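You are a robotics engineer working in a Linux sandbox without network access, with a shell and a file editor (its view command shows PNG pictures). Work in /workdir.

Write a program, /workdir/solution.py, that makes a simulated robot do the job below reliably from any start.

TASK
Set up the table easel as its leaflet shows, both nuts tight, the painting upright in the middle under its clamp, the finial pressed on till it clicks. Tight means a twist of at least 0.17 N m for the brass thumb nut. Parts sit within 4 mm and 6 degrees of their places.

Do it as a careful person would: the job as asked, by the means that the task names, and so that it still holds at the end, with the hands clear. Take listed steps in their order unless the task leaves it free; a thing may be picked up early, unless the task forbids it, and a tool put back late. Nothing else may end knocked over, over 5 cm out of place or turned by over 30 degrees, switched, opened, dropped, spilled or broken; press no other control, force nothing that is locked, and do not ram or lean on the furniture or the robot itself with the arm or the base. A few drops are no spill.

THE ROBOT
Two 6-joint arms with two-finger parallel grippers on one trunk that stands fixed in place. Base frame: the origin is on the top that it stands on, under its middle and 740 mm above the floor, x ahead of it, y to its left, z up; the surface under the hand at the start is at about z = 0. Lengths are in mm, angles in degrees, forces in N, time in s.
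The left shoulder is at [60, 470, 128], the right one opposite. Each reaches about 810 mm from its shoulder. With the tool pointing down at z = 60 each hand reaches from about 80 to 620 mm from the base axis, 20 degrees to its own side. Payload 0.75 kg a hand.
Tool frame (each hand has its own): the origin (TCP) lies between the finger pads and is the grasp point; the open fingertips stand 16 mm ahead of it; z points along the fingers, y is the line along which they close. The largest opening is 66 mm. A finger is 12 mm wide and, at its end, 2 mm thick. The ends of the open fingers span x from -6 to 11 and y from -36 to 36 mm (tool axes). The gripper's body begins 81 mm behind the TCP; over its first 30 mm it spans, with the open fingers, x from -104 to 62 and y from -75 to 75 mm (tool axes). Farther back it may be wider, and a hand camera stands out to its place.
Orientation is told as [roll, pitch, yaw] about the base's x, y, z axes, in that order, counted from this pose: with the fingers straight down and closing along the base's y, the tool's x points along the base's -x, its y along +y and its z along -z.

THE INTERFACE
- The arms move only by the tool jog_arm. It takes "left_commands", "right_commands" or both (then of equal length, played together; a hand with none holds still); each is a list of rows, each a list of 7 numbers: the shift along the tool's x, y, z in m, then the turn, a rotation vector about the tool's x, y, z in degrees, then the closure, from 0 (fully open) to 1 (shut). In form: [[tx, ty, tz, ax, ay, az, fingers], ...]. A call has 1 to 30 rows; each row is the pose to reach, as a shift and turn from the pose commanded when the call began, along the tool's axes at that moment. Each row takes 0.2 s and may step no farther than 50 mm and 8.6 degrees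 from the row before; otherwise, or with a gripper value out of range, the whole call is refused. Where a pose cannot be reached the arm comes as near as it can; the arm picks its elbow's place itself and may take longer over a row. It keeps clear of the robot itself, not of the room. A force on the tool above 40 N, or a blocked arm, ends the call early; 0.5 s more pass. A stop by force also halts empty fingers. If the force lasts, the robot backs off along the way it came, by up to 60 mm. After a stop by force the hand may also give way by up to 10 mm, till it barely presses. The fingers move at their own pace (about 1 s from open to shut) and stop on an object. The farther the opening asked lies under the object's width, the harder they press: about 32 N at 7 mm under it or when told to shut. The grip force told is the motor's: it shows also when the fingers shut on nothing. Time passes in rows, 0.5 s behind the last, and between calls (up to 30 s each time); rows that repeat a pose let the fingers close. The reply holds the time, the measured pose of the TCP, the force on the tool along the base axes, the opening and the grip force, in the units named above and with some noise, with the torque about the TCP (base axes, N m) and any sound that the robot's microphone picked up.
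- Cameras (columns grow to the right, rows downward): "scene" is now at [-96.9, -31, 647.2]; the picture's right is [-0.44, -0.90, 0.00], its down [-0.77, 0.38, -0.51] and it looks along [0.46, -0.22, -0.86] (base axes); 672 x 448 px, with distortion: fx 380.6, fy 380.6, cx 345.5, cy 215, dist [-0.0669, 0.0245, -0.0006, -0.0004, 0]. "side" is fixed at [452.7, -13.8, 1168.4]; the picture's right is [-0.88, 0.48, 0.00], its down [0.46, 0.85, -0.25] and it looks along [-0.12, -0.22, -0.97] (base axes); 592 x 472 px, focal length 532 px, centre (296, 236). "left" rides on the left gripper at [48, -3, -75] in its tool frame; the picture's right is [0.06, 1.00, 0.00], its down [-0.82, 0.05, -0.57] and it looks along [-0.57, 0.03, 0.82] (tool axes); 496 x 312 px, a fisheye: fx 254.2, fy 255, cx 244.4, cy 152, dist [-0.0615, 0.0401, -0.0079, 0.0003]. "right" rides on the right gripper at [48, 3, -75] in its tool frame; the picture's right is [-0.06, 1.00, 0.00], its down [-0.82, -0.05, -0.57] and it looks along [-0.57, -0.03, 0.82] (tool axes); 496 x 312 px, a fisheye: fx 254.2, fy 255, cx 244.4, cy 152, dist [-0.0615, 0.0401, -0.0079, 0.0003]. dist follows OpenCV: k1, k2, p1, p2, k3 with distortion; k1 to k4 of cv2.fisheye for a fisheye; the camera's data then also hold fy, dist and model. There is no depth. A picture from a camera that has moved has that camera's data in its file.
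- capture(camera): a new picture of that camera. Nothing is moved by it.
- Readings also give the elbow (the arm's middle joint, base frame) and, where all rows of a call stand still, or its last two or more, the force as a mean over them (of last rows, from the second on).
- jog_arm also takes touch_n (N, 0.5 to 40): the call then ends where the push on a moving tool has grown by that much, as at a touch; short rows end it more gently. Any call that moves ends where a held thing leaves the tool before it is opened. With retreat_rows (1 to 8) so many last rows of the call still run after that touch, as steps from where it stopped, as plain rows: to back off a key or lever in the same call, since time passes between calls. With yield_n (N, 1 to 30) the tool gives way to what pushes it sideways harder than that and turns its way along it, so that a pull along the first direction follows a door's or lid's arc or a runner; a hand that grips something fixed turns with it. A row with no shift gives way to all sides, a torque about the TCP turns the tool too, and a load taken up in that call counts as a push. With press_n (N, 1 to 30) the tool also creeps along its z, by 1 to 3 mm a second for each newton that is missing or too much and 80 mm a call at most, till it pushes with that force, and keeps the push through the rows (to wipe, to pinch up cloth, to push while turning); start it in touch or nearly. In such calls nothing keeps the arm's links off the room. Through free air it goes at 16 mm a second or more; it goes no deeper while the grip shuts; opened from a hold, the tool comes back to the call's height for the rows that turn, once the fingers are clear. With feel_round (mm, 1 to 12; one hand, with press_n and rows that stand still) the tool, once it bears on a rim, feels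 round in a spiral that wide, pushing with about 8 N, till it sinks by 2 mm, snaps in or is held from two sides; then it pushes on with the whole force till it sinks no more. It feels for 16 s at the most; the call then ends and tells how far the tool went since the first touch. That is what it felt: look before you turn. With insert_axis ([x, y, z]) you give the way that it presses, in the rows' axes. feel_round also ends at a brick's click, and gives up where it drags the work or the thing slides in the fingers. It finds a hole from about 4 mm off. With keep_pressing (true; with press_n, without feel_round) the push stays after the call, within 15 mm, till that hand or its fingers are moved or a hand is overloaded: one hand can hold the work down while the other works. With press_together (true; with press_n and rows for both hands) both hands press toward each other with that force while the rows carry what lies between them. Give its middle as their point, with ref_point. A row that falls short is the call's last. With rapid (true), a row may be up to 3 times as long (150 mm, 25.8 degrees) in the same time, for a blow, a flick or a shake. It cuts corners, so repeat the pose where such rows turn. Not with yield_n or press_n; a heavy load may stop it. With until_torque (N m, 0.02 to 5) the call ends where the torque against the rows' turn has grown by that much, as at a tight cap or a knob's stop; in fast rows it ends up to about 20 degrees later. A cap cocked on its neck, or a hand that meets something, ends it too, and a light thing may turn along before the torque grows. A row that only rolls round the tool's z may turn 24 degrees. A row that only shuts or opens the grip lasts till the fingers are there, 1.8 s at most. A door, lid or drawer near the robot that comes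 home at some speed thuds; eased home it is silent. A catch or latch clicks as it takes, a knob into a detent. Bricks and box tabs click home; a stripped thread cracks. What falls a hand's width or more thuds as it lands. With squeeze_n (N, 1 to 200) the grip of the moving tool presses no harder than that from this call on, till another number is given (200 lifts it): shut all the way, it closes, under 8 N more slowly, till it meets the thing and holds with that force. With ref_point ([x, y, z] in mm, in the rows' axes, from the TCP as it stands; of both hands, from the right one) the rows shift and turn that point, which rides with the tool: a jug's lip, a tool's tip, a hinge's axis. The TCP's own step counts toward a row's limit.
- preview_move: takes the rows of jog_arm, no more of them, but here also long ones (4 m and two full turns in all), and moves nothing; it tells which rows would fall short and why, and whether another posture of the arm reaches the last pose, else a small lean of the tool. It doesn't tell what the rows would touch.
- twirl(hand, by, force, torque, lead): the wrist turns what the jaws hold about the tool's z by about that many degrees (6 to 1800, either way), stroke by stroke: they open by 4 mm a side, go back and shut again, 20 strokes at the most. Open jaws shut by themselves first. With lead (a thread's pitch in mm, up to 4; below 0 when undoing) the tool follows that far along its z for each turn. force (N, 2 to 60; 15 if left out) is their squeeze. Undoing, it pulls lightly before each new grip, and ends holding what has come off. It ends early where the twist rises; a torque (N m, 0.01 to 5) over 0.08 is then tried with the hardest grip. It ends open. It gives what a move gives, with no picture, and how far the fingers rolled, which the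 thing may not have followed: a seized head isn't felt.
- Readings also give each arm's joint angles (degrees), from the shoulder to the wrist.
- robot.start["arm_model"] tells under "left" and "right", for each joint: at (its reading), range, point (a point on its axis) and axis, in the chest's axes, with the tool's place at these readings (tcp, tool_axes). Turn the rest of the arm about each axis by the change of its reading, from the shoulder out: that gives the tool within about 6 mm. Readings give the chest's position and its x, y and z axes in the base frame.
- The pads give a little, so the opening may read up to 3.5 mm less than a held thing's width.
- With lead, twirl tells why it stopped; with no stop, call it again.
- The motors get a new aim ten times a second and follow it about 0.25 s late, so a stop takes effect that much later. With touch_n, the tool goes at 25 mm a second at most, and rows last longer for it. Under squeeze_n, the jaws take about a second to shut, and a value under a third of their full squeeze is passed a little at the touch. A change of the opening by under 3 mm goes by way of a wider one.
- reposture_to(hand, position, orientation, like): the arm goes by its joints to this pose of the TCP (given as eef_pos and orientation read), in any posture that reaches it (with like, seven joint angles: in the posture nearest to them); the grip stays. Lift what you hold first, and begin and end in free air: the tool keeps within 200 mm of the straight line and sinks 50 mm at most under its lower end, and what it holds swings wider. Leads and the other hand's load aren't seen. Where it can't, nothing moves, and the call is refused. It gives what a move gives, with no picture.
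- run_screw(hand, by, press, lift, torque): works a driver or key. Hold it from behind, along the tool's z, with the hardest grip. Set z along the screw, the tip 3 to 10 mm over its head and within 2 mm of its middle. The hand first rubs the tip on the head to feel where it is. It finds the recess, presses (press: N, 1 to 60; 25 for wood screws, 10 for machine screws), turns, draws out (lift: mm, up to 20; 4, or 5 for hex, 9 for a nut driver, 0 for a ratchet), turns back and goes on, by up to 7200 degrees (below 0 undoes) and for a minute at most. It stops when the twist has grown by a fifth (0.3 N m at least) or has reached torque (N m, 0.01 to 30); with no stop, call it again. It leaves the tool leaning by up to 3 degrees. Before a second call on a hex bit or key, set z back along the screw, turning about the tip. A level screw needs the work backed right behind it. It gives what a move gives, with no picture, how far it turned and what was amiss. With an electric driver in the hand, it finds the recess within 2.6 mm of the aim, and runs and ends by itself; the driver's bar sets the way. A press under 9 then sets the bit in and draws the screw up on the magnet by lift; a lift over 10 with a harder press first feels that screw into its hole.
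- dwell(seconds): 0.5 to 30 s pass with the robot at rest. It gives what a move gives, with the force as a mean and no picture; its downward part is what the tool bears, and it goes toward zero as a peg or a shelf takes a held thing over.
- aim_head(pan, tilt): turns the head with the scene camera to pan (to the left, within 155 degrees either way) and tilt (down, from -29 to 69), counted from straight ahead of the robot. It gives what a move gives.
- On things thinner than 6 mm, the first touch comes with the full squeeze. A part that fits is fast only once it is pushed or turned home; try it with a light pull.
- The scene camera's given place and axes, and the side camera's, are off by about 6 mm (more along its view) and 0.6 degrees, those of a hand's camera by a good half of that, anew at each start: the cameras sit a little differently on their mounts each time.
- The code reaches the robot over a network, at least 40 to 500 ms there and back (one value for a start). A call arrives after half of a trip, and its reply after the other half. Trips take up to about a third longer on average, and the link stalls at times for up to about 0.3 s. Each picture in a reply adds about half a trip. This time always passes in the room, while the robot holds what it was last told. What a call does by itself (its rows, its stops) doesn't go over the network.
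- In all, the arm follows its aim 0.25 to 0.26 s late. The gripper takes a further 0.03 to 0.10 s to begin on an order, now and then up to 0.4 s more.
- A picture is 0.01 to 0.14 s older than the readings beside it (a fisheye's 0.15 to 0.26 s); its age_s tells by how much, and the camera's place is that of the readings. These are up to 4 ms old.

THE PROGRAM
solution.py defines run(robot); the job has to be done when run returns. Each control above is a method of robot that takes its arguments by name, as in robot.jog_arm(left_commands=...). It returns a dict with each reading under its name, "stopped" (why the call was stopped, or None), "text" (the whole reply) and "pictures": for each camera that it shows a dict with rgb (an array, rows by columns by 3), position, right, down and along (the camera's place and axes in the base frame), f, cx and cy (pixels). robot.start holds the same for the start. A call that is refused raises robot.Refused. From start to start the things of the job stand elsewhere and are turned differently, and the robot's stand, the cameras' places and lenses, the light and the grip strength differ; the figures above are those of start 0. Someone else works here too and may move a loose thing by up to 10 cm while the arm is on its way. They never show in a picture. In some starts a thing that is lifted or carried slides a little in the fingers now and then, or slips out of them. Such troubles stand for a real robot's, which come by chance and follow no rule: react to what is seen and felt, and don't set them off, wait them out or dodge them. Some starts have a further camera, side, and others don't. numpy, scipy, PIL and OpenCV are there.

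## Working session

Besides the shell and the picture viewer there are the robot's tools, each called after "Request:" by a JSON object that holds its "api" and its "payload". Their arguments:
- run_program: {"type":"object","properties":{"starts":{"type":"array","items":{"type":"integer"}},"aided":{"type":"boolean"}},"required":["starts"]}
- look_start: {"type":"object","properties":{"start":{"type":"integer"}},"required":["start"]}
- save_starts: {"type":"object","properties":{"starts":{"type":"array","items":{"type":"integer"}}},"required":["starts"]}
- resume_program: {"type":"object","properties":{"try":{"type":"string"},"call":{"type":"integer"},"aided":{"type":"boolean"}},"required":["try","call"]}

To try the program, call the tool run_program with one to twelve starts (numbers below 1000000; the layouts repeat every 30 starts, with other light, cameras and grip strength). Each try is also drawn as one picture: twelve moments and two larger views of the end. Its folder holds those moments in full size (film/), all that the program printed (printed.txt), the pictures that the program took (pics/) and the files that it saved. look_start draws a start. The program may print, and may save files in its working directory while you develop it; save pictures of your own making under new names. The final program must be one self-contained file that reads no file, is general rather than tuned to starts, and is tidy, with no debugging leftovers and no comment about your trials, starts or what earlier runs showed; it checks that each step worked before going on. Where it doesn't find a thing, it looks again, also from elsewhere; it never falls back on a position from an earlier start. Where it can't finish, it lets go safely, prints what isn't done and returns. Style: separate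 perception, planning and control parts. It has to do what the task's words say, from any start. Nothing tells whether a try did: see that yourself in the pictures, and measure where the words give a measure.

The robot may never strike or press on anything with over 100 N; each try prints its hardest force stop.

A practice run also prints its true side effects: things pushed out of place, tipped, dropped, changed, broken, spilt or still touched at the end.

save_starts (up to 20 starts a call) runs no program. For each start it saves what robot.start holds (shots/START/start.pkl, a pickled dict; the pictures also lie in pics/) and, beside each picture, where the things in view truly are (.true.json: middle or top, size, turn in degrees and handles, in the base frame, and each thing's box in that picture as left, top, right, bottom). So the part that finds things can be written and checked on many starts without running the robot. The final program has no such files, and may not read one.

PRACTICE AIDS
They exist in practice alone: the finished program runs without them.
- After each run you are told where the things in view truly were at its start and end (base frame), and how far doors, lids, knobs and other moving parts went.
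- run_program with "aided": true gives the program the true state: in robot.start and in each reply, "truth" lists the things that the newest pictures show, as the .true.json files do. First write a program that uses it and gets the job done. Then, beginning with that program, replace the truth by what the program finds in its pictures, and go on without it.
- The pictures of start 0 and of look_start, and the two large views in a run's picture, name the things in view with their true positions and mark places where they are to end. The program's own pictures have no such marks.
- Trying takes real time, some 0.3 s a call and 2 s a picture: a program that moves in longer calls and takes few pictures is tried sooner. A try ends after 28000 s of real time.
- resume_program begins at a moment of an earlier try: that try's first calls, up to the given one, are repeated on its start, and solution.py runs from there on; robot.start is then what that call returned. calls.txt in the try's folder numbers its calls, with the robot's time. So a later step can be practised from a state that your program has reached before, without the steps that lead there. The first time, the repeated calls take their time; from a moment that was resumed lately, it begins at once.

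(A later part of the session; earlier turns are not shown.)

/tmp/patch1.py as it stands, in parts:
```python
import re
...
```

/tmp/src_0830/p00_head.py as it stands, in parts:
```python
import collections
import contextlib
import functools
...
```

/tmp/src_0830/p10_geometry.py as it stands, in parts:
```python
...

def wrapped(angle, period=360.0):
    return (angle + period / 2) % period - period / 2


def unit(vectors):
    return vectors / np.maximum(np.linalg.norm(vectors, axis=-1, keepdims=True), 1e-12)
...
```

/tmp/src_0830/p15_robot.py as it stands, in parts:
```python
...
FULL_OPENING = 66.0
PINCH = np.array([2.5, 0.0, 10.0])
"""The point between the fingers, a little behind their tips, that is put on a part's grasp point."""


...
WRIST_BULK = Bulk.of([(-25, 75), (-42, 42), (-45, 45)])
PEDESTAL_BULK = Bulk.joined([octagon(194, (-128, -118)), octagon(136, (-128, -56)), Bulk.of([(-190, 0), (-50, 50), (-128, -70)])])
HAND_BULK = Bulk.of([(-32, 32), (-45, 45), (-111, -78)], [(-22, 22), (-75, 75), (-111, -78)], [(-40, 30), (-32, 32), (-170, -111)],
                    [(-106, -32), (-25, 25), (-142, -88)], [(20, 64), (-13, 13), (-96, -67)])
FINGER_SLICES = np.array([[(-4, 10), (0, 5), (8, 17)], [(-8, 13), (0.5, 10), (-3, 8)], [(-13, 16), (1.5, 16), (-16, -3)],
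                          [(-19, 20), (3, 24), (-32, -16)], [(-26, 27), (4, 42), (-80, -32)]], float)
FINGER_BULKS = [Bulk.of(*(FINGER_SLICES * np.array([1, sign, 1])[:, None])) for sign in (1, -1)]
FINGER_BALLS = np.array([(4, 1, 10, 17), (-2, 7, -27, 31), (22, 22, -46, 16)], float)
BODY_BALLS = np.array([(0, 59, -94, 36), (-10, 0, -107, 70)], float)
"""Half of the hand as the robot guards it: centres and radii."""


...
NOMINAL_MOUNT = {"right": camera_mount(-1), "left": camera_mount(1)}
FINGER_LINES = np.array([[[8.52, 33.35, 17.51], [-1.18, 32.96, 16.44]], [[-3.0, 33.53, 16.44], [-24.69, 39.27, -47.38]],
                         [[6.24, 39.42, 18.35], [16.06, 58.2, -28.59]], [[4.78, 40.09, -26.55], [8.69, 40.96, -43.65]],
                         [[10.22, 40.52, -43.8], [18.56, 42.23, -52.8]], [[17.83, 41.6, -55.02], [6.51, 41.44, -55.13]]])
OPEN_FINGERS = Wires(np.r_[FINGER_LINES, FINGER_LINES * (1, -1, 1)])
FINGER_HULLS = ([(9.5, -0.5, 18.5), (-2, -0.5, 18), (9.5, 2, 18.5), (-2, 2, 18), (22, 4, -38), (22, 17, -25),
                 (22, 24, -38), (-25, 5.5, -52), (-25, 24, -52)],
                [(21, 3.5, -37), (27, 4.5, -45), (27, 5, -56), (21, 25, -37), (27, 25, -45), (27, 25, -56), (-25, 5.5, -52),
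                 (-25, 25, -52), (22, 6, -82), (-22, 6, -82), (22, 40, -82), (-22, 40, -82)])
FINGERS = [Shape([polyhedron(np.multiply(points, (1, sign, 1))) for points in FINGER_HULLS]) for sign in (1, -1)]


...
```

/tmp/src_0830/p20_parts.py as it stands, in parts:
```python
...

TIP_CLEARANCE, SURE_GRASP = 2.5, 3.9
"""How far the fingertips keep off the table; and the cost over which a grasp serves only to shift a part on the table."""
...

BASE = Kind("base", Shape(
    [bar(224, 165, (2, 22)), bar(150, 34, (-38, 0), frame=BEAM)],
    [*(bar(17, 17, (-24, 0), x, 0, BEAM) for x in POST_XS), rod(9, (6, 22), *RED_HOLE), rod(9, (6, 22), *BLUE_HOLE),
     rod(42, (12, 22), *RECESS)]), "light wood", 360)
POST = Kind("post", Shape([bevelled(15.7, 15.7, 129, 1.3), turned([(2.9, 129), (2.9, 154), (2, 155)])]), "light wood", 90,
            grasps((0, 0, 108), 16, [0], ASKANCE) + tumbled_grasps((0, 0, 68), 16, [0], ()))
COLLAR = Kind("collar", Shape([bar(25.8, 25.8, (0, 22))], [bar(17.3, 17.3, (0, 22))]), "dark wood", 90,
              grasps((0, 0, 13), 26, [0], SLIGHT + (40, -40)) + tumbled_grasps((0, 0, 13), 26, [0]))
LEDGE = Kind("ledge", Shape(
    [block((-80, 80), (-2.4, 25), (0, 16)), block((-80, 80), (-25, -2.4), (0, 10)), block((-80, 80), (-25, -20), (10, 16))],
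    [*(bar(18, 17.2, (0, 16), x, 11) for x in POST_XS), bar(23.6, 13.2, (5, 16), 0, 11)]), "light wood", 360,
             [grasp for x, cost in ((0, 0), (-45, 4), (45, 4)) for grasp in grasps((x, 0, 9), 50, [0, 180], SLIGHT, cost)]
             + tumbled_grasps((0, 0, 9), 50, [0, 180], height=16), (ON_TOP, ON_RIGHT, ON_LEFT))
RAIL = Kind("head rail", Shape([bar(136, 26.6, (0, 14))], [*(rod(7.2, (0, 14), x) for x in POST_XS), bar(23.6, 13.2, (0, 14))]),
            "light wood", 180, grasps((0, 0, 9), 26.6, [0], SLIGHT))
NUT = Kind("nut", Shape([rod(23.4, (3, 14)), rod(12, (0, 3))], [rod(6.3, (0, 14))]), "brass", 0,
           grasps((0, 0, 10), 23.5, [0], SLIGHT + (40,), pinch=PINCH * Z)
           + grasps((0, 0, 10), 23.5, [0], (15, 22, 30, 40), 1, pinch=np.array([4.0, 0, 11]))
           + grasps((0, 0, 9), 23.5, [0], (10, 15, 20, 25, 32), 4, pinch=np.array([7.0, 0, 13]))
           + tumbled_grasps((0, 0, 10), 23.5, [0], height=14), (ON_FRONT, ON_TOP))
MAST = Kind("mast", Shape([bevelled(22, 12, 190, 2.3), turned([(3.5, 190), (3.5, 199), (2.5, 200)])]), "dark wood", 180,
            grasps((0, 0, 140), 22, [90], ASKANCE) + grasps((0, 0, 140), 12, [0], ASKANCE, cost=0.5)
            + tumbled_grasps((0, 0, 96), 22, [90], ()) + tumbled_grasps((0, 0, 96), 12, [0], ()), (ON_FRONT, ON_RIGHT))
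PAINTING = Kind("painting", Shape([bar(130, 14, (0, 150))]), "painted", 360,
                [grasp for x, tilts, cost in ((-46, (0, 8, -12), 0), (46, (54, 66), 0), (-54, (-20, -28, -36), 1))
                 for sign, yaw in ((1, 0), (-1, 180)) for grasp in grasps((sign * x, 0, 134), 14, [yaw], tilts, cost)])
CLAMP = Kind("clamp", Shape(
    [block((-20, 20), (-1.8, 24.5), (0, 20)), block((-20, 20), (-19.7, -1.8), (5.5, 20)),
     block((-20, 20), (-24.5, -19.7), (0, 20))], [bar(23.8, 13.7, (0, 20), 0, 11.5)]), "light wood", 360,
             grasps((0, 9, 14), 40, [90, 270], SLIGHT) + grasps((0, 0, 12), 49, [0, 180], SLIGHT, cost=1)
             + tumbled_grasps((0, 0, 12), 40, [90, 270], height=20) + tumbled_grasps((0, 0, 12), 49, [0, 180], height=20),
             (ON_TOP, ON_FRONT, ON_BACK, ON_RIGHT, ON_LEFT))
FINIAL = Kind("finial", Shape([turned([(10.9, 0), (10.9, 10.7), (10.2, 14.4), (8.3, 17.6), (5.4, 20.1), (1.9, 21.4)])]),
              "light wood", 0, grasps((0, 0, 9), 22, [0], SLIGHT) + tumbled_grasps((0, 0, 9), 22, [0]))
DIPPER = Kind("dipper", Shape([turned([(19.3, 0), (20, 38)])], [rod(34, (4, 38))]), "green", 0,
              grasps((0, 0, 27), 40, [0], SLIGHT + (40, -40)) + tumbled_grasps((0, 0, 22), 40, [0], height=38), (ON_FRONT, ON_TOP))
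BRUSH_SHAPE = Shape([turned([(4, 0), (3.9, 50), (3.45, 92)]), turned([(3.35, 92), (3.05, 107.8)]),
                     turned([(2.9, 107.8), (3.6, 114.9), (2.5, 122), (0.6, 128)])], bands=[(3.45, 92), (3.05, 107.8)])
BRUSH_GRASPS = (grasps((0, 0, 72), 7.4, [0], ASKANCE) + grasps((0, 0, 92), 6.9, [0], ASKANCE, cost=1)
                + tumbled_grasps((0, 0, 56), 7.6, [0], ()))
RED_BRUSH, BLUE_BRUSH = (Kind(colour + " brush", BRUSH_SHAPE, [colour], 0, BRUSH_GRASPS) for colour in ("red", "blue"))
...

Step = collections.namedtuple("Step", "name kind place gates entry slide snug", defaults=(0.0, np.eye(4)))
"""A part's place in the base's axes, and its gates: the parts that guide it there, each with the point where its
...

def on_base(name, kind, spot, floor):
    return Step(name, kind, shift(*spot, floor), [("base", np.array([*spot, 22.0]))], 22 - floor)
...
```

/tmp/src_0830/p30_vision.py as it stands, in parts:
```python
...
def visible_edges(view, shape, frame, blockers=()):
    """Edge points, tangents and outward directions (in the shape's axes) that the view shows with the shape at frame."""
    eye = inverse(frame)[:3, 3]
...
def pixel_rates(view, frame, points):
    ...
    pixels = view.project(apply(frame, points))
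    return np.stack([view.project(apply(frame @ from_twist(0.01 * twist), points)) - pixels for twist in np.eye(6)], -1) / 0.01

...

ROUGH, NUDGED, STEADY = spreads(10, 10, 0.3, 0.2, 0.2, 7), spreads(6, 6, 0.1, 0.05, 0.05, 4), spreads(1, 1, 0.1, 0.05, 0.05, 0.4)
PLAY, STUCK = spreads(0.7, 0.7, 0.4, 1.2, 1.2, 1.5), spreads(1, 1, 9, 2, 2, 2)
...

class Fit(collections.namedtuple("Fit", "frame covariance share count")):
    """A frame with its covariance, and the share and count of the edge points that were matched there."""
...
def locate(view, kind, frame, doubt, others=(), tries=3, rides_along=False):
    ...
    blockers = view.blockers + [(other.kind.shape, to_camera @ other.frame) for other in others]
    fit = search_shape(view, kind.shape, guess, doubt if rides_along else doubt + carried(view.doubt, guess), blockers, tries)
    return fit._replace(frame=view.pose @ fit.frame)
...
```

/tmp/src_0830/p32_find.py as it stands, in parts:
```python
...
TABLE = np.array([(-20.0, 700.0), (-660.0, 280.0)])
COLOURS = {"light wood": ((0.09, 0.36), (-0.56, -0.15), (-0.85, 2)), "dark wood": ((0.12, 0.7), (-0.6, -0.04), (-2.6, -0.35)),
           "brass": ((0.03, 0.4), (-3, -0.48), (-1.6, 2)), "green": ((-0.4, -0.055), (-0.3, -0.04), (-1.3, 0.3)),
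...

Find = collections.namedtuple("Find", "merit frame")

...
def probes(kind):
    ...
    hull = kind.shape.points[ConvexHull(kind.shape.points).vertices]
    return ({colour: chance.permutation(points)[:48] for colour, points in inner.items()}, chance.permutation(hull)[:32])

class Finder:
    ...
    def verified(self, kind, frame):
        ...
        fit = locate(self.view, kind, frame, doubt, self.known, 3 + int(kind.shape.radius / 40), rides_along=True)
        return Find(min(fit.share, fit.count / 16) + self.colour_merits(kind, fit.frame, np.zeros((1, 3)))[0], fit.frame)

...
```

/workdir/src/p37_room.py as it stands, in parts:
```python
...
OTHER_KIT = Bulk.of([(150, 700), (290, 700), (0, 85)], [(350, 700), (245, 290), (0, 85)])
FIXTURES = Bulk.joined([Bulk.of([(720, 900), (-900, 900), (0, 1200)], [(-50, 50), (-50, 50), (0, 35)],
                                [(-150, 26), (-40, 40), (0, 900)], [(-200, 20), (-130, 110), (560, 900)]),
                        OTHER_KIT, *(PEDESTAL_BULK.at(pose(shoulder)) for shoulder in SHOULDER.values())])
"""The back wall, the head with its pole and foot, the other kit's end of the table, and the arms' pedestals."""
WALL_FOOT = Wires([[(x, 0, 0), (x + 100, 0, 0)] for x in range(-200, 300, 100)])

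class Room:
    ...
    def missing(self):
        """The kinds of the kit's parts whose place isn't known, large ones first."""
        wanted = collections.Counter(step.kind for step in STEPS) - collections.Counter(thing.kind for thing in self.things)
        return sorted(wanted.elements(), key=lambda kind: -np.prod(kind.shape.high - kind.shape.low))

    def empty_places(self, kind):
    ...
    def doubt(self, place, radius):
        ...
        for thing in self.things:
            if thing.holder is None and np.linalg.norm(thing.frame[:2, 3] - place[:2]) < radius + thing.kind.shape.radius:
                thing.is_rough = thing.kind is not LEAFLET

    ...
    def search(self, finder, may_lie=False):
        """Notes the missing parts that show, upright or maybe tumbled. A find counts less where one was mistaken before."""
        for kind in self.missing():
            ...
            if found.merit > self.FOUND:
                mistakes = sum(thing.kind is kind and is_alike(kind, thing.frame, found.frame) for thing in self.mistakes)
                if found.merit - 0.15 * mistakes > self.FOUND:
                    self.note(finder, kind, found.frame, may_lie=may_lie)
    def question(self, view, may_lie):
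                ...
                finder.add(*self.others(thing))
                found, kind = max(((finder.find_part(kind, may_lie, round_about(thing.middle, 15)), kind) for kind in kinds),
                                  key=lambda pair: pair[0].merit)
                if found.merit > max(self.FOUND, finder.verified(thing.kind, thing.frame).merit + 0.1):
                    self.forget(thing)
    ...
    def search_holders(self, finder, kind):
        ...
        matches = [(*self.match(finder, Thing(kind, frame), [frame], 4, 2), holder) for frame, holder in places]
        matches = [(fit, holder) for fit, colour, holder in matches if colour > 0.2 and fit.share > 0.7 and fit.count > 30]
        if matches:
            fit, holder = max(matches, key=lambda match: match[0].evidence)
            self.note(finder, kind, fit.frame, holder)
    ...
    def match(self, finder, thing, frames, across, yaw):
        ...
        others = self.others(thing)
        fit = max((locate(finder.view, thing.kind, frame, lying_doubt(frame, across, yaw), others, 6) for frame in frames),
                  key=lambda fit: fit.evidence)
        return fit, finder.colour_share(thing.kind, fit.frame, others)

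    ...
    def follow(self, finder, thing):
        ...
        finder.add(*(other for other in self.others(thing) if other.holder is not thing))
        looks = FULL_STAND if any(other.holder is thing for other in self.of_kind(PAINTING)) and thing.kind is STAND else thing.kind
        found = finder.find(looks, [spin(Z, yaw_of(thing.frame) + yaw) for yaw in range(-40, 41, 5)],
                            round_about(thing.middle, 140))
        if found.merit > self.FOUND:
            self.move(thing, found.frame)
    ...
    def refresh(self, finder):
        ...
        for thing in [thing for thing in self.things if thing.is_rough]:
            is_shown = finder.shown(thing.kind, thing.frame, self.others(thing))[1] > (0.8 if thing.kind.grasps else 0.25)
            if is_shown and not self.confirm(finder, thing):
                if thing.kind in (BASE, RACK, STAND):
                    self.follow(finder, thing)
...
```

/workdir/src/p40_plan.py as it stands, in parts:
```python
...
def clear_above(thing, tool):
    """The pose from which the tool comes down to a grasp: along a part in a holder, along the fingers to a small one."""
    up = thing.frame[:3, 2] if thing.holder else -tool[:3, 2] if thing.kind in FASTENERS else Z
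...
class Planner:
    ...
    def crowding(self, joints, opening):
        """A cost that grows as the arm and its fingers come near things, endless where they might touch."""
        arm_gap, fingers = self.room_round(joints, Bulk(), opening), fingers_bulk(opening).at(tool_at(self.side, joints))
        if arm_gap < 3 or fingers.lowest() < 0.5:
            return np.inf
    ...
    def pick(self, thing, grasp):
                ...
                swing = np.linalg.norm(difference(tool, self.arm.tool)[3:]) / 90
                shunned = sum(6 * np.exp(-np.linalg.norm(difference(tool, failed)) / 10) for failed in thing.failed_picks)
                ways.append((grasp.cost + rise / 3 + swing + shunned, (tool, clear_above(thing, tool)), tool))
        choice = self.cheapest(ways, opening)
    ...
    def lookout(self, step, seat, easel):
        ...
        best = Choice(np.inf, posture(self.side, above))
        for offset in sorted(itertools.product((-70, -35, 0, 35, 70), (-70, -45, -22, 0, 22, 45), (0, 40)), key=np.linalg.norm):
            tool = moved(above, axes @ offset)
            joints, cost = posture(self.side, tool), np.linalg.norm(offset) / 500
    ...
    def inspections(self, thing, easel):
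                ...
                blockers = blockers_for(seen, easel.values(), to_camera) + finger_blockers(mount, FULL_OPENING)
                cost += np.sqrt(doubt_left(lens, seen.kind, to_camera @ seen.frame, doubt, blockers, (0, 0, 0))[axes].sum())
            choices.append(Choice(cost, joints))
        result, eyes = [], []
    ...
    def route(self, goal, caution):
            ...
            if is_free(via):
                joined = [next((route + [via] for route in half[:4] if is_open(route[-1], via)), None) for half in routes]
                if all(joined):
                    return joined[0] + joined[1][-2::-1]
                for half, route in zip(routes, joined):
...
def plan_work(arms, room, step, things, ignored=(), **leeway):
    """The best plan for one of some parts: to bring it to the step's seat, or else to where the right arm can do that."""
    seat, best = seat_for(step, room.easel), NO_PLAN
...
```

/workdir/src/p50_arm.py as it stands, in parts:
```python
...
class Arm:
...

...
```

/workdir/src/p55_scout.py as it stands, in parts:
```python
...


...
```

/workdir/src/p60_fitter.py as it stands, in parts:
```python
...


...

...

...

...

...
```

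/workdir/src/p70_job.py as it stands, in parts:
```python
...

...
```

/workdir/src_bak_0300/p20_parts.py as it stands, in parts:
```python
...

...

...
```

```bash
cd /workdir; cat > /tmp/tidy1.py <<'EOF'
exec(open('/tmp/patch1.py').read())
sub('p00_head.py','import collections\n','''"""Sets up the table easel as its leaflet shows.

The file has these parts, in this order:
  models       geometry, the robot's build, and the kit's parts with the leaflet's steps;
  perception   finds the parts in pictures by colour and edges, and calibrates an arm on the easel's base;
  planning     chooses the arm, the grasp, the viewpoints and the routes;
  control      moves the arms, fits each part by sight and feel, checks it, and recovers from setbacks.
"""
import collections
''')
f='p15_robot.py'
sub(f,'''PINCH = np.array([2.5, 0.0, 10.0])
"""The point between the fingers, a little behind their tips, that is put on a part's grasp point."""
''','''# The point between the fingers, a little behind their tips, that is put on a part's grasp point.
PINCH = np.array([2.5, 0.0, 10.0])
''')
between(f,'PEDESTAL_BULK =','FINGER_BULKS =','''PEDESTAL_BULK = Bulk.joined([octagon(194, (-128, -118)), octagon(136, (-128, -56)),
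                             Bulk.of([(-190, 0), (-50, 50), (-128, -70)])])
HAND_BULK = Bulk.of([(-32, 32), (-45, 45), (-111, -78)], [(-22, 22), (-75, 75), (-111, -78)],
                    [(-40, 30), (-32, 32), (-170, -111)], [(-106, -32), (-25, 25), (-142, -88)],
                    [(20, 64), (-13, 13), (-96, -67)])
FINGER_SLICES = np.array([[(-4, 10), (0, 5), (8, 17)], [(-8, 13), (0.5, 10), (-3, 8)],
                          [(-13, 16), (1.5, 16), (-16, -3)], [(-19, 20), (3, 24), (-32, -16)],
                          [(-26, 27), (4, 42), (-80, -32)]], float)
''')
sub(f,'FINGER_BALLS = np.array(','# Half of the hand as the robot guards it: centres and radii.\nFINGER_BALLS = np.array(')
sub(f,'"""Half of the hand as the robot guards it: centres and radii."""\n','')
between(f,'FINGER_LINES =','FINGERS = [Shape','''FINGER_LINES = np.array([
    [[8.52, 33.35, 17.51], [-1.18, 32.96, 16.44]], [[-3.0, 33.53, 16.44], [-24.69, 39.27, -47.38]],
    [[6.24, 39.42, 18.35], [16.06, 58.2, -28.59]], [[4.78, 40.09, -26.55], [8.69, 40.96, -43.65]],
    [[10.22, 40.52, -43.8], [18.56, 42.23, -52.8]], [[17.83, 41.6, -55.02], [6.51, 41.44, -55.13]]])
OPEN_FINGERS = Wires(np.r_[FINGER_LINES, FINGER_LINES * (1, -1, 1)])
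FINGER_HULLS = ([(9.5, -0.5, 18.5), (-2, -0.5, 18), (9.5, 2, 18.5), (-2, 2, 18), (22, 4, -38), (22, 17, -25),
                 (22, 24, -38), (-25, 5.5, -52), (-25, 24, -52)],
                [(21, 3.5, -37), (27, 4.5, -45), (27, 5, -56), (21, 25, -37), (27, 25, -45), (27, 25, -56),
                 (-25, 5.5, -52), (-25, 24 + 1, -52), (22, 6, -82), (-22, 6, -82), (22, 40, -82), (-22, 40, -82)])
'''.replace('24 + 1','25'))
f='p20_parts.py'
between(f,'TIP_CLEARANCE, SURE_GRASP =','BEAM =','''TIP_CLEARANCE = 2.5
# A grasp that costs more than this serves only to shift a part on the table.
SURE_GRASP = 3.9
# Tilts of the hand. Between the ones named askance, its camera looks along a tall part and can't see the foot.
SLIGHT, ASKANCE = (0, 15, -15, 28, -28), (0, 14, 40, 58)
''')
between(f,'BASE = Kind(','Step = collections','''BASE = Kind(
    "base", Shape([bar(224, 165, (2, 22)), bar(150, 34, (-38, 0), frame=BEAM)],
                  [*(bar(17, 17, (-24, 0), x, 0, BEAM) for x in POST_XS), rod(9, (6, 22), *RED_HOLE),
                   rod(9, (6, 22), *BLUE_HOLE), rod(42, (12, 22), *RECESS)]), "light wood", 360)
POST = Kind(
    "post", Shape([bevelled(15.7, 15.7, 129, 1.3), turned([(2.9, 129), (2.9, 154), (2, 155)])]), "light wood", 90,
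    grasps((0, 0, 108), 16, [0], ASKANCE) + tumbled_grasps((0, 0, 68), 16, [0], ()))
COLLAR = Kind(
    "collar", Shape([bar(25.8, 25.8, (0, 22))], [bar(17.3, 17.3, (0, 22))]), "dark wood", 90,
    grasps((0, 0, 13), 26, [0], SLIGHT + (40, -40)) + tumbled_grasps((0, 0, 13), 26, [0]))
LEDGE = Kind(
    "ledge", Shape([block((-80, 80), (-2.4, 25), (0, 16)), block((-80, 80), (-25, -2.4), (0, 10)),
                    block((-80, 80), (-25, -20), (10, 16))],
                   [*(bar(18, 17.2, (0, 16), x, 11) for x in POST_XS), bar(23.6, 13.2, (5, 16), 0, 11)]),
    "light wood", 360,
    [grasp for x, cost in ((0, 0), (-45, 4), (45, 4)) for grasp in grasps((x, 0, 9), 50, [0, 180], SLIGHT, cost)]
    + tumbled_grasps((0, 0, 9), 50, [0, 180], height=16), (ON_TOP, ON_RIGHT, ON_LEFT))
RAIL = Kind(
    "head rail", Shape([bar(136, 26.6, (0, 14))], [*(rod(7.2, (0, 14), x) for x in POST_XS), bar(23.6, 13.2, (0, 14))]),
    "light wood", 180, grasps((0, 0, 9), 26.6, [0], SLIGHT))
NUT = Kind(
    "nut", Shape([rod(23.4, (3, 14)), rod(12, (0, 3))], [rod(6.3, (0, 14))]), "brass", 0,
    grasps((0, 0, 10), 23.5, [0], SLIGHT + (40,), pinch=PINCH * Z)
    + grasps((0, 0, 10), 23.5, [0], (15, 22, 30, 40), 1, pinch=np.array([4.0, 0, 11]))
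    + grasps((0, 0, 9), 23.5, [0], (10, 15, 20, 25, 32), 4, pinch=np.array([7.0, 0, 13]))
    + tumbled_grasps((0, 0, 10), 23.5, [0], height=14), (ON_FRONT, ON_TOP))
MAST = Kind(
    "mast", Shape([bevelled(22, 12, 190, 2.3), turned([(3.5, 190), (3.5, 199), (2.5, 200)])]), "dark wood", 180,
    grasps((0, 0, 140), 22, [90], ASKANCE) + grasps((0, 0, 140), 12, [0], ASKANCE, cost=0.5)
    + tumbled_grasps((0, 0, 96), 22, [90], ()) + tumbled_grasps((0, 0, 96), 12, [0], ()), (ON_FRONT, ON_RIGHT))
PAINTING = Kind(
    "painting", Shape([bar(130, 14, (0, 150))]), "painted", 360,
    [grasp for x, tilts, cost in ((-46, (0, 8, -12), 0), (46, (54, 66), 0), (-54, (-20, -28, -36), 1))
     for sign, yaw in ((1, 0), (-1, 180)) for grasp in grasps((sign * x, 0, 134), 14, [yaw], tilts, cost)])
CLAMP = Kind(
    "clamp", Shape([block((-20, 20), (-1.8, 24.5), (0, 20)), block((-20, 20), (-19.7, -1.8), (5.5, 20)),
                    block((-20, 20), (-24.5, -19.7), (0, 20))], [bar(23.8, 13.7, (0, 20), 0, 11.5)]),
    "light wood", 360,
    grasps((0, 9, 14), 40, [90, 270], SLIGHT) + grasps((0, 0, 12), 49, [0, 180], SLIGHT, cost=1)
    + tumbled_grasps((0, 0, 12), 40, [90, 270], height=20) + tumbled_grasps((0, 0, 12), 49, [0, 180], height=20),
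    (ON_TOP, ON_FRONT, ON_BACK, ON_RIGHT, ON_LEFT))
FINIAL = Kind(
    "finial", Shape([turned([(10.9, 0), (10.9, 10.7), (10.2, 14.4), (8.3, 17.6), (5.4, 20.1), (1.9, 21.4)])]),
    "light wood", 0, grasps((0, 0, 9), 22, [0], SLIGHT) + tumbled_grasps((0, 0, 9), 22, [0]))
DIPPER = Kind(
    "dipper", Shape([turned([(19.3, 0), (20, 38)])], [rod(34, (4, 38))]), "green", 0,
    grasps((0, 0, 27), 40, [0], SLIGHT + (40, -40)) + tumbled_grasps((0, 0, 22), 40, [0], height=38),
    (ON_FRONT, ON_TOP))
BRUSH_SHAPE = Shape([turned([(4, 0), (3.9, 50), (3.45, 92)]), turned([(3.35, 92), (3.05, 107.8)]),
                     turned([(2.9, 107.8), (3.6, 114.9), (2.5, 122), (0.6, 128)])], bands=[(3.45, 92), (3.05, 107.8)])
BRUSH_GRASPS = (grasps((0, 0, 72), 7.4, [0], ASKANCE) + grasps((0, 0, 92), 6.9, [0], ASKANCE, cost=1)
                + tumbled_grasps((0, 0, 56), 7.6, [0], ()))
RED_BRUSH = Kind("red brush", BRUSH_SHAPE, ["red"], 0, BRUSH_GRASPS)
BLUE_BRUSH = Kind("blue brush", BRUSH_SHAPE, ["blue"], 0, BRUSH_GRASPS)
# How a brush is put into a post's hole of the rack, toward one of its corners, and how it topples on from there.
LEANS = [spin(Z, yaw) @ shift(-2.1) @ spin(Y, 12) for yaw in (45, 135, 225, 315)]
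TOPPLE = shift(-1.5) @ spin(Y, 13)
RACK = Kind("rack", Shape([bar(60, 260, (0, 26))]), "white", 180)
STAND = Kind("stand", Shape([bar(90, 50, (0, 25))]), "white", 180)
LEAFLET = Kind("leaflet", Shape([bar(422, 3, (0, 301), frame=shift(z=2) @ spin(X, -30))]), "printed", 360)
CONTENTS = {RACK: [(kind, shift(0, y, 6)) for kind, y in ((RED_BRUSH, -105.7), (BLUE_BRUSH, -60.7), (POST, -10.7),
                                                          (POST, 44.3), (MAST, 99.3))],
            STAND: [(PAINTING, shift(z=8))]}
FULL_RACK = Kind(
    "full rack", Shape([*RACK.shape.solids, bar(16, 16, (26, 135), 0, -10.7), bar(16, 16, (26, 135), 0, 44.3),
                        bar(22, 12, (26, 196), 0, 99.3)]), ["white", "light wood", "light wood", "dark wood"], 360)
FULL_STAND = Kind("full stand", Shape([bar(130, 14, (8, 158)), *STAND.shape.solids]), ["painted", "white"], 360)
FASTENERS = NUT, FINIAL
# The turns in which a part looks much the same from afar.
MISTAKABLE = {LEDGE: (0, 180), CLAMP: (0, 90, 180, 270)}


''')
between(f,'Step = collections','def on_base(','''class Step(collections.namedtuple("Step", "name kind place gates entry slide snug", defaults=(0.0, np.eye(4)))):
    """A part's place in the base's axes, and its gates: the parts that guide it there, each with the point where its
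    close fit begins. Then two heights over that place: where it first comes level with the easel, and from where it
    may be left to slide down by itself. Last, how it is nudged as it is set down."""


def on_beam(name, kind, place, gates, *rest, **named):
    gates = [(guide, apply(BEAM, point)) for guide, point in gates]
    return Step(name, kind, BEAM @ shift(*place), gates, *rest, **named)


''')
f='p30_vision.py'
sub(f,'''"""Edge points, tangents and outward directions (in the shape's axes) that the view shows with the shape at frame."""''','''"""The edge points that the view shows of a shape at a frame, with tangents and outward directions; in its axes."""''')
sub(f,'''    return np.stack([view.project(apply(frame @ from_twist(0.01 * twist), points)) - pixels for twist in np.eye(6)], -1) / 0.01''',
'''    nudged = (view.project(apply(frame @ from_twist(0.01 * twist), points)) for twist in np.eye(6))
    return np.stack([other - pixels for other in nudged], axis=-1) / 0.01''')
between(f,'ROUGH, NUDGED, STEADY =','class Fit(','''# Covariances of the base: seen from afar, maybe pushed, or left alone.
ROUGH = spreads(10, 10, 0.3, 0.2, 0.2, 7)
NUDGED = spreads(6, 6, 0.1, 0.05, 0.05, 4)
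STEADY = spreads(1, 1, 0.1, 0.05, 0.05, 0.4)
# Of a part on the easel: seated, or maybe not; and of the painting on its ledge.
PLAY = spreads(0.7, 0.7, 0.4, 1.2, 1.2, 1.5)
STUCK = spreads(1, 1, 9, 2, 2, 2)
UNCENTRED = spreads(4.5, 1, 5, 2, 0.7, 1)
# Of a part in the fingers, told in the tool's axes at the pinch: as it was taken, or maybe slipped.
GRIP = spreads(0.9, 0.5, 0.7, 1.5, 2.5, 1.5)
SLIP = spreads(3, 0.6, 4, 1.5, 5, 1.5)


''')
sub(f,'''    fit = search_shape(view, kind.shape, guess, doubt if rides_along else doubt + carried(view.doubt, guess), blockers, tries)''',
'''    covariance = doubt if rides_along else doubt + carried(view.doubt, guess)
    fit = search_shape(view, kind.shape, guess, covariance, blockers, tries)''')
f='p32_find.py'
between(f,'COLOURS = {','Find = collections','''# The ranges of log(red / green), log(blue / green) and log(green), counted from the table's grey.
COLOURS = {"light wood": ((0.09, 0.36), (-0.56, -0.15), (-0.85, 2)),
           "dark wood": ((0.12, 0.7), (-0.6, -0.04), (-2.6, -0.35)),
           "brass": ((0.03, 0.4), (-3, -0.48), (-1.6, 2)),
           "green": ((-0.4, -0.055), (-0.3, -0.04), (-1.3, 0.3)),
           "painted": ((-1, -0.035), (-1.5, 0.2), (-1.2, 2)),
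           "white": ((-0.05, 0.08), (-0.15, 0.03), (0.09, 2)),
           "red": ((0.28, 3), (-0.22, 0.3), (-2, 2)),
           "blue": ((-2, 0.1), (-0.05, 3), (-2.5, -0.12))}

''')
sub(f,'''    return ({colour: chance.permutation(points)[:48] for colour, points in inner.items()}, chance.permutation(hull)[:32])''',
'''    inner = {colour: chance.permutation(points)[:48] for colour, points in inner.items()}
    return inner, chance.permutation(hull)[:32]''')
sub(f,'''        return Find(min(fit.share, fit.count / 16) + self.colour_merits(kind, fit.frame, np.zeros((1, 3)))[0], fit.frame)''',
'''        colour = self.colour_merits(kind, fit.frame, np.zeros((1, 3)))[0]
        return Find(min(fit.share, fit.count / 16) + colour, fit.frame)''')
f='p37_room.py'
sub(f,'''FIXTURES = Bulk.joined(''','''# The back wall, the head with its pole and foot, the other kit's end of the table, and the arms' pedestals.
FIXTURES = Bulk.joined(''')
sub(f,'''"""The back wall, the head with its pole and foot, the other kit's end of the table, and the arms' pedestals."""\n''','')
sub(f,'''        wanted = collections.Counter(step.kind for step in STEPS) - collections.Counter(thing.kind for thing in self.things)
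''','''        wanted = collections.Counter(step.kind for step in STEPS)
        wanted.subtract(thing.kind for thing in self.things)
''')
sub(f,'''            if thing.holder is None and np.linalg.norm(thing.frame[:2, 3] - place[:2]) < radius + thing.kind.shape.radius:
''','''            away = np.linalg.norm(thing.frame[:2, 3] - place[:2]) - thing.kind.shape.radius
            if thing.holder is None and away < radius:
''')
sub(f,'''"""Notes the missing parts that show, upright or maybe tumbled. A find counts less where one was mistaken before."""''',
'''"""Notes the missing parts that show, upright or maybe tumbled. A find counts less where one was mistaken."""''')
sub(f,'''                mistakes = sum(thing.kind is kind and is_alike(kind, thing.frame, found.frame) for thing in self.mistakes)
''','''                mistakes = sum(is_alike(kind, old.frame, found.frame) for old in self.mistakes if old.kind is kind)
''')
sub(f,'''                found, kind = max(((finder.find_part(kind, may_lie, round_about(thing.middle, 15)), kind) for kind in kinds),
                                  key=lambda pair: pair[0].merit)
''','''                finds = [(finder.find_part(kind, may_lie, round_about(thing.middle, 15)), kind) for kind in kinds]
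                found, kind = max(finds, key=lambda pair: pair[0].merit)
''')
sub(f,'''        matches = [(fit, holder) for fit, colour, holder in matches if colour > 0.2 and fit.share > 0.7 and fit.count > 30]
''','''        matches = [(fit, holder) for fit, colour, holder in matches
                   if colour > 0.2 and fit.share > 0.7 and fit.count > 30]
''')
sub(f,'''        fit = max((locate(finder.view, thing.kind, frame, lying_doubt(frame, across, yaw), others, 6) for frame in frames),
                  key=lambda fit: fit.evidence)
''','''        fits = (locate(finder.view, thing.kind, frame, lying_doubt(frame, across, yaw), others, 6) for frame in frames)
        fit = max(fits, key=lambda fit: fit.evidence)
''')
sub(f,'''        looks = FULL_STAND if any(other.holder is thing for other in self.of_kind(PAINTING)) and thing.kind is STAND else thing.kind
        found = finder.find(looks, [spin(Z, yaw_of(thing.frame) + yaw) for yaw in range(-40, 41, 5)],
                            round_about(thing.middle, 140))
''','''        is_full = thing.kind is STAND and any(painting.holder is thing for painting in self.of_kind(PAINTING))
        poses = [spin(Z, yaw_of(thing.frame) + yaw) for yaw in range(-40, 41, 5)]
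        found = finder.find(FULL_STAND if is_full else thing.kind, poses, round_about(thing.middle, 140))
''')
sub(f,'''            is_shown = finder.shown(thing.kind, thing.frame, self.others(thing))[1] > (0.8 if thing.kind.grasps else 0.25)
            if is_shown and not self.confirm(finder, thing):
''','''            _, share = finder.shown(thing.kind, thing.frame, self.others(thing))
            if share > (0.8 if thing.kind.grasps else 0.25) and not self.confirm(finder, thing):
''')
f='p40_plan.py'
sub(f,'''"""The pose from which the tool comes down to a grasp: along a part in a holder, along the fingers to a small one."""''',
'''"""The pose from which the tool comes to a grasp: along a part in a holder, along the fingers to a small one."""''')
sub(f,'''        arm_gap, fingers = self.room_round(joints, Bulk(), opening), fingers_bulk(opening).at(tool_at(self.side, joints))
''','''        arm_gap = self.room_round(joints, Bulk(), opening)
        fingers = fingers_bulk(opening).at(tool_at(self.side, joints))
''')
sub(f,'''                shunned = sum(6 * np.exp(-np.linalg.norm(difference(tool, failed)) / 10) for failed in thing.failed_picks)
''','''                shunned = sum(6 * np.exp(-np.linalg.norm(difference(tool, old)) / 10) for old in thing.failed_picks)
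''')
sub(f,'''        for offset in sorted(itertools.product((-70, -35, 0, 35, 70), (-70, -45, -22, 0, 22, 45), (0, 40)), key=np.linalg.norm):
''','''        offsets = itertools.product((-70, -35, 0, 35, 70), (-70, -45, -22, 0, 22, 45), (0, 40))
        for offset in sorted(offsets, key=np.linalg.norm):
''')
sub(f,'''                cost += np.sqrt(doubt_left(lens, seen.kind, to_camera @ seen.frame, doubt, blockers, (0, 0, 0))[axes].sum())
''','''                variances = doubt_left(lens, seen.kind, to_camera @ seen.frame, doubt, blockers, (0, 0, 0))
                cost += np.sqrt(variances[axes].sum())
''')
sub(f,'''                joined = [next((route + [via] for route in half[:4] if is_open(route[-1], via)), None) for half in routes]
''','''                joined = [next((route + [via] for route in half[:4] if is_open(route[-1], via)), None)
                          for half in routes]
''')
sub(f,'''"""The best plan for one of some parts: to bring it to the step's seat, or else to where the right arm can do that."""''',
'''"""The best plan to bring one of some parts to the step's seat, or else to where the right arm can do that."""''')
sub(f,'''                planners = ((Planner(arms[side], room, other), other) for side, other in itertools.product(SIDES, group))
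''','''                planners = ((Planner(arms[side], room, other), other) for side in SIDES for other in group)
''')
f='p50_arm.py'
sub(f,'''        lessons = (0.15 * np.linalg.norm(difference(aim, other) * (1, 1, 1, 2, 2, 2)) - gap - 4 for other, gap in self.barred)
''','''        lessons = (0.15 * np.linalg.norm(difference(aim, other) * (1, 1, 1, 2, 2, 2)) - gap - 4
                   for other, gap in self.barred)
''')
sub(f,'''"""Moves a frame on the held part to a height on a line's z, where it may meet something; tells where it got to."""''',
'''"""Moves a frame on the held part to a height on a line's z, maybe against something; tells where it got to."""''')
f='p55_scout.py'
sub(f,'''SEATED, CENTRED = 2.8, 1.7
"""How high over its seat a part may show, and how far off the middle the painting."""
''','''# How high over its seat a part may show, and how far off the middle the painting.
SEATED, CENTRED = 2.8, 1.7
''')
f='p60_fitter.py'
between(f,'SEARCH_SPIRAL =','class Fitter','''SEARCH_SPIRAL = [0.42 * np.sqrt(max(count - 1, 0)) * np.array([np.cos(2.4 * count), np.sin(2.4 * count)])
                 for count in range(24)]
RUB = 5.0
# The wrist's angles at the start and the end of a stroke on a nut.
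STROKE = (-160, 135)
# Twists (N m) as they are read: the least that a nut has to stand, and the one at which the turning ends.
TIGHT, TIGHT_ENOUGH = 0.22, 0.28


''')
sub(f,'''            return locate(view, arm.held.kind, frame, carried(doubt, pose(-PINCH) @ inverse(arm.tool) @ frame), others, tries, True)
''','''            doubt = carried(doubt, pose(-PINCH) @ inverse(arm.tool) @ frame)
            return locate(view, arm.held.kind, frame, doubt, others, tries, rides_along=True)
''')
sub(f,'''        slipped = max((fit_about(moved(arm.held.frame, sunk * down), SLIP, 4) for sunk in (0, 7)), key=lambda fit: fit.evidence)
''','''        slipped = max((fit_about(moved(arm.held.frame, sunk * down), SLIP, 4) for sunk in (0, 7)),
                      key=lambda fit: fit.evidence)
''')
between(f,'        view = arm.look()\n        self.measure_held(arm, view)\n        shows_base','    def peck(','''        view, base = arm.look(), self.easel["base"]
        self.measure_held(arm, view)
        shows_base = self.room.measure_base(view, STEADY) or (base.is_rough and self.room.measure_base(view, NUDGED))
        if base.is_rough:
            raise Setback("the easel isn't where it was seen")
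        guides = [self.easel[name] for name, _ in step.gates if name != "base"]
        self.room.measure_guides(view, guides, doubt, shows_base)

    def seating(self, arm, step, seat, near=None):
        """The like turn in which the held part goes on its seat, and the height to let go at."""
        for slack in (0, -3):
            choice = Planner(arm, self.room, slack=slack).seating(step, seat, arm.in_hand, arm.width, near)
            if choice.label is not None:
                return choice.label
        raise Setback("the %s can't be seated as it is held" % step.name)

    def bring(self, arm, step):
        """Takes the held part to just above where it goes on; tells the step for its turn, and where to let go."""
        seat = seat_for(step, self.easel)
        like, release = self.seating(arm, step, seat)
        self.go(arm, Planner(arm, self.room).lookout(step, seat @ like, self.easel))
        self.measure(arm, step, PLAY)
        seat = seat_for(step, self.easel)
        like, release = self.seating(arm, step, seat, near=arm.tool)
        frames = (seat @ shift(z=step.entry + height) @ like for height in (HOVER, 7))
        arm.move(*(frame @ inverse(arm.in_hand) for frame in frames), pace=10)
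        return step._replace(place=step.place @ like), release

''')
sub(f,'''        arm.move(*(moved(pressed, base[:3, :3] @ BEAM[:3, :3] @ (way, (-1) ** (count // 2), 0)) for count, way in enumerate(ways)),
                 pressed, pace=5, is_free=False)
''','''        zigzag = ((base @ BEAM)[:3, :3] @ (way, (-1) ** (count // 2), 0) for count, way in enumerate(ways))
        arm.move(*(moved(pressed, offset) for offset in zigzag), pressed, pace=5, is_free=False)
''')
sub(f,'''            if arm.miss(seat, arm.in_hand)[2] > height + 15 and not self.slide(arm, step, seat @ shift(*aside), height + 8):
''','''            is_far = arm.miss(seat, arm.in_hand)[2] > height + 15
            if is_far and not self.slide(arm, step, seat @ shift(*aside), height + 8):
''')
sub(f,'''        thing = arm.held
        if thing.kind is FINIAL:''','''        thing = arm.held
        is_on_axis = np.hypot(*apply(arm.in_hand, 10 * Z)[:2]) < 2 and angle_between(arm.in_hand[:3, 2], -Z) < 6
        if thing.kind is FINIAL:''')
sub(f,'''elif thing.kind is NUT and np.hypot(*apply(arm.in_hand, 10 * Z)[:2]) < 2 and angle_between(arm.in_hand[:3, 2], -Z) < 6:''','elif thing.kind is NUT and is_on_axis:')
sub(f,'''        plan = Planner(arm, self.room, thing, play=RELEASE_PLAY).transfer(thing, step, seat, 0 if thing.kind is NUT else SURE_GRASP)
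''','''        planner = Planner(arm, self.room, thing, play=RELEASE_PLAY)
        plan = planner.transfer(thing, step, seat, dearest=0 if thing.kind is NUT else SURE_GRASP)
''')
sub(f,'self.seating(arm, step, seat, is_near=True)\n        if step.kind is PAINTING','self.seating(arm, step, seat, near=arm.tool)\n        if step.kind is PAINTING')
f='p70_job.py'
sub(f,'''            outward = unit((arm.tool[:3, 3] - SHOULDER[arm.side]) * (1, 1, 0)) * (arm.leeway(arm.joints, arm.opening) < 5)
''','''            is_cramped = arm.leeway(arm.joints, arm.opening) < 5
            outward = unit((arm.tool[:3, 3] - SHOULDER[arm.side]) * (1, 1, 0)) * is_cramped
''')
sub(f,'''"""Gets to a known state after a setback. A part that is still held gets one more try before it is taken anew."""''',
'''"""Gets to a known state after a setback. A part that is still held gets one more try, then is taken anew."""''')
EOF
python3 /tmp/tidy1.py; awk 'length>120{print FILENAME":"FNR": "$0}' src/p*.py | sed 's#src/##'; grep -n "is_near" src/*.py | cut -c1-140; cat dev/lib.py
```

```text
src/p37_room.py:146:    def confirm(self, finder, thing, is_near=False):
src/p37_room.py:148:        if thing.may_lie and thing.is_loose and not is_near:
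src/p37_room.py:153:                                 *((2, 2) if is_near else (10, 7) if thing.is_rough else (5, 4)))
src/p55_scout.py:139:    def sight(self, arm, thing, is_near=False):
src/p55_scout.py:141:        if not self.room.confirm(Finder(arm.look()), thing, is_near):
src/p60_fitter.py:53:        self.sight(arm, thing, is_near=True)
import glob as _g, sys, os, pickle, json
sys.path.insert(0,'/workdir/dev')
for _f in sorted(_g.glob('/workdir/src/p*.py')): exec(compile(open(_f).read(),_f,'exec'))
import cam as C
from plot import plot, grid
np.set_printoptions(suppress=True,linewidth=200,precision=3)
def edge_rates6(v,fr,P,nm): return np.einsum('ni,nij->nj',nm,pixel_rates(v,fr,P))
def V(run,n,side='right'):
    d=_g.glob(f'/workdir/runs/{run}*')[0]
    return View(C.loadpic(f'{d}/pics/{n:03d}_{side}.png'))
def overlay(view,items,k=2,box=None,blockers=(),flip=False,gamma=1.0,label=None):
    im=cv2.resize((255*(view.rgb[:,:,::-1]/255)**gamma).astype(np.uint8),None,fx=k,fy=k,interpolation=cv2.INTER_CUBIC)
    cols=[(255,0,0),(0,0,255),(0,160,0),(255,0,255),(0,255,255),(255,255,0)]
    for i,(sh,fr) in enumerate(items):
        P,T,_=visible_edges(view,sh,fr,list(blockers)+[it for j,it in enumerate(items) if j!=i])
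        if len(P)==0: continue
        for u in (view.project(apply(fr,P))+0.5)*k-0.5: cv2.circle(im,(int(u[0]*16),int(u[1]*16)),14,cols[i%6],-1,cv2.LINE_AA,4)
    if box is not None:
        x,y,w,h=[int(v) for v in box]; x=int(np.clip(x,0,view.size[0]-w)); y=int(np.clip(y,0,view.size[1]-h)); im=im[y*k:(y+h)*k,x*k:(x+w)*k]
    im=np.ascontiguousarray(im[::-1,::-1] if flip else im)
    if label: cv2.putText(im,label,(4,16),0,0.55,(0,0,255),2)
    return im
def around(view,fr,p,w,h):
    u=view.project(apply(fr,p)); return (u[0]-w/2,u[1]-h/2,w,h)
def refine(make,par,obs,iters=4,reach=2.0,fixed=(),psig=3.0,verbose=True):
    """Joint fit of shape parameters and per-picture poses. obs: list of dict(view,frame,blockers,guess,cov)."""
    names=[k for k in par if k not in fixed]; par=dict(par); p0=dict(par)
    for it in range(iters):
        sh=make(**par); alts=[make(**dict(par,**{k:par[k]+0.02})) for k in names]
        n=len(names); H=np.eye(n)/psig**2; g=np.array([p0[k]-par[k] for k in names])/psig**2
        for o in obs:
            f=fit_shape(o['view'],sh,o['guess'],o['cov'],o.get('blockers',()),o['frame'],reaches=(reach,reach,1.5)); o['frame']=fr=f.frame; o['fit']=f; v=o['view']
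            P,T,_=visible_edges(v,sh,fr,o.get('blockers',()))
            if len(P)<8: continue
            px,nm=edge_pixels(v,fr,P,T); off,cl=find_edges(v,px,nm,reach); J=edge_rates6(v,fr,P,nm)
            from scipy.spatial import cKDTree
            eye=inverse(fr)[:3,3]; K=[]
            for a in alts:
                Q,TQ,_=a.edges(eye); d,i=cKDTree(np.c_[Q,2*abs(TQ)]).query(np.c_[P,2*abs(T)]); D=Q[i]-P; D-=T*(D*T).sum(1)[:,None]; D[np.linalg.norm(D,axis=1)>0.15]=0
                K.append(((v.project(apply(fr,P+D))-px)*nm).sum(1)/0.02)
            K=np.array(K).T; w=cl/(1+(off/(0.4*reach))**2)**2
            A=J.T@(J*w[:,None])+np.linalg.inv(o['cov']); B=K.T@(J*w[:,None])
            H+=K.T@(K*w[:,None])-B@np.linalg.solve(A,B.T); g+=K.T@(w*off)-B@np.linalg.solve(A,J.T@(w*off)-np.linalg.solve(o['cov'],to_twist(inverse(o['guess'])@fr)))
        d=np.linalg.solve(H,g)
        for k,x in zip(names,d): par[k]+=x
    sd=np.sqrt(np.diag(np.linalg.inv(H)))
    if verbose: print('  '.join('%s=%.2f(%.2f)'%(k,par[k],s) for k,s in zip(names,sd)))
    return par
```

```bash
cd /workdir; cat > dev/mkreal.sh <<'EOF'
#!/bin/bash
python3 - <<'PY'
import glob
open('/workdir/solution.py','w').write('\n\n\n'.join(open(f).read().strip('\n') for f in sorted(glob.glob('/workdir/src/p*.py')))+'\n')
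PY
EOF
chmod +x dev/mkreal.sh; dev/mkreal.sh; python3 - <<'EOF'
import ast,re,collections,time
s=open('/workdir/solution.py').read(); t=ast.parse(s)
names=collections.Counter(re.findall(r'[A-Za-z_][A-Za-z_0-9]*',s))
for n in ast.walk(t):
    if isinstance(n,(ast.FunctionDef,ast.ClassDef)) and names[n.name]<2 and not n.name.startswith('__'): print('unused def',n.name)
    if isinstance(n,ast.Name) and isinstance(n.ctx,ast.Store) and names[n.id]<2: print('unused name',n.id)
    if isinstance(n,ast.Attribute) and isinstance(n.ctx,ast.Store) and names[n.attr]<2: print('unused attr',n.attr)
    if isinstance(n,ast.FunctionDef):
        loads={x.id for x in ast.walk(n) if isinstance(x,ast.Name) and isinstance(x.ctx,ast.Load)}
        st={x.id for x in ast.walk(n) if isinstance(x,ast.Name) and isinstance(x.ctx,ast.Store)}|{a.arg for a in n.args.args}
        u=st-loads-{'_','self'}
        if u: print('unused local',n.name,u)
t0=time.time(); exec(compile(s,'s','exec'),{}); print(time.time()-t0, len(s.splitlines()))
EOF
(timeout 500 python3 dev/t_plan.py 1 5 6 10 13 19 26 > /tmp/tp1.txt 2>&1 & NOISE=1 timeout 500 python3 dev/t_plan.py 0 2 14 16 17 23 24 28 > /tmp/tp2.txt 2>&1; wait); cat /tmp/tp1.txt /tmp/tp2.txt
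```

```text
unused def wrapped
unused def run
unused local edges {'eye'}
unused local hides {'eye'}
1.2498362064361572 2680
1 red(R):10.4/0 28s
5  26s
6  17s
10 pai(L):6.4/54 18s
13 col(narrow):10.0/28 14s
19 red(R):10.1/0 pai(L)(R):9.0/-12 40s
26 red(R):9.6/0 pai:4.5/-20 30s
0  16s
2  19s
14 pai(L):6.3/54 14s
16  16s
17 pai:5.5/-28 18s
23  14s
24  13s
28  17s
```

```bash
cd /workdir; grep -n "wrapped" dev/*.py | head -5; python3 - <<'EOF'
exec(open('/tmp/patch1.py').read())
sub('p10_geometry.py','''def wrapped(angle, period=360.0):
    return (angle + period / 2) % period - period / 2


''','')
open('/workdir/dev/lib.py','a').write('def wrapped(angle, period=360.0): return (angle + period / 2) % period - period / 2\n')
EOF
dev/mkreal.sh; head -22 solution.py
```

```text
dev/t_find.py:10:        e=min(((np.linalg.norm((o.frame-t.frame)[:2,3]),wrapped(yaw_of(t.frame)-yaw_of(o.frame),t.kind.symmetry or 1e-3)) for o in T if o.kind is t.kind),default=(0,0))
"""Sets up the table easel as its leaflet shows.

The file has these parts, in this order:
  models       geometry, the robot's build, and the kit's parts with the leaflet's steps;
  perception   finds the parts in pictures by colour and edges, and calibrates an arm on the easel's base;
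  planning     chooses the arm, the grasp, the viewpoints and the routes;
  control      moves the arms, fits each part by sight and feel, checks it, and recovers from setbacks.
"""
import collections
import contextlib
import functools
import itertools
import re

import cv2
import numpy as np
from scipy.optimize import least_squares
from scipy.spatial import ConvexHull
from scipy.spatial.transform import Rotation


# ----------------------------------------------------------------------------
```

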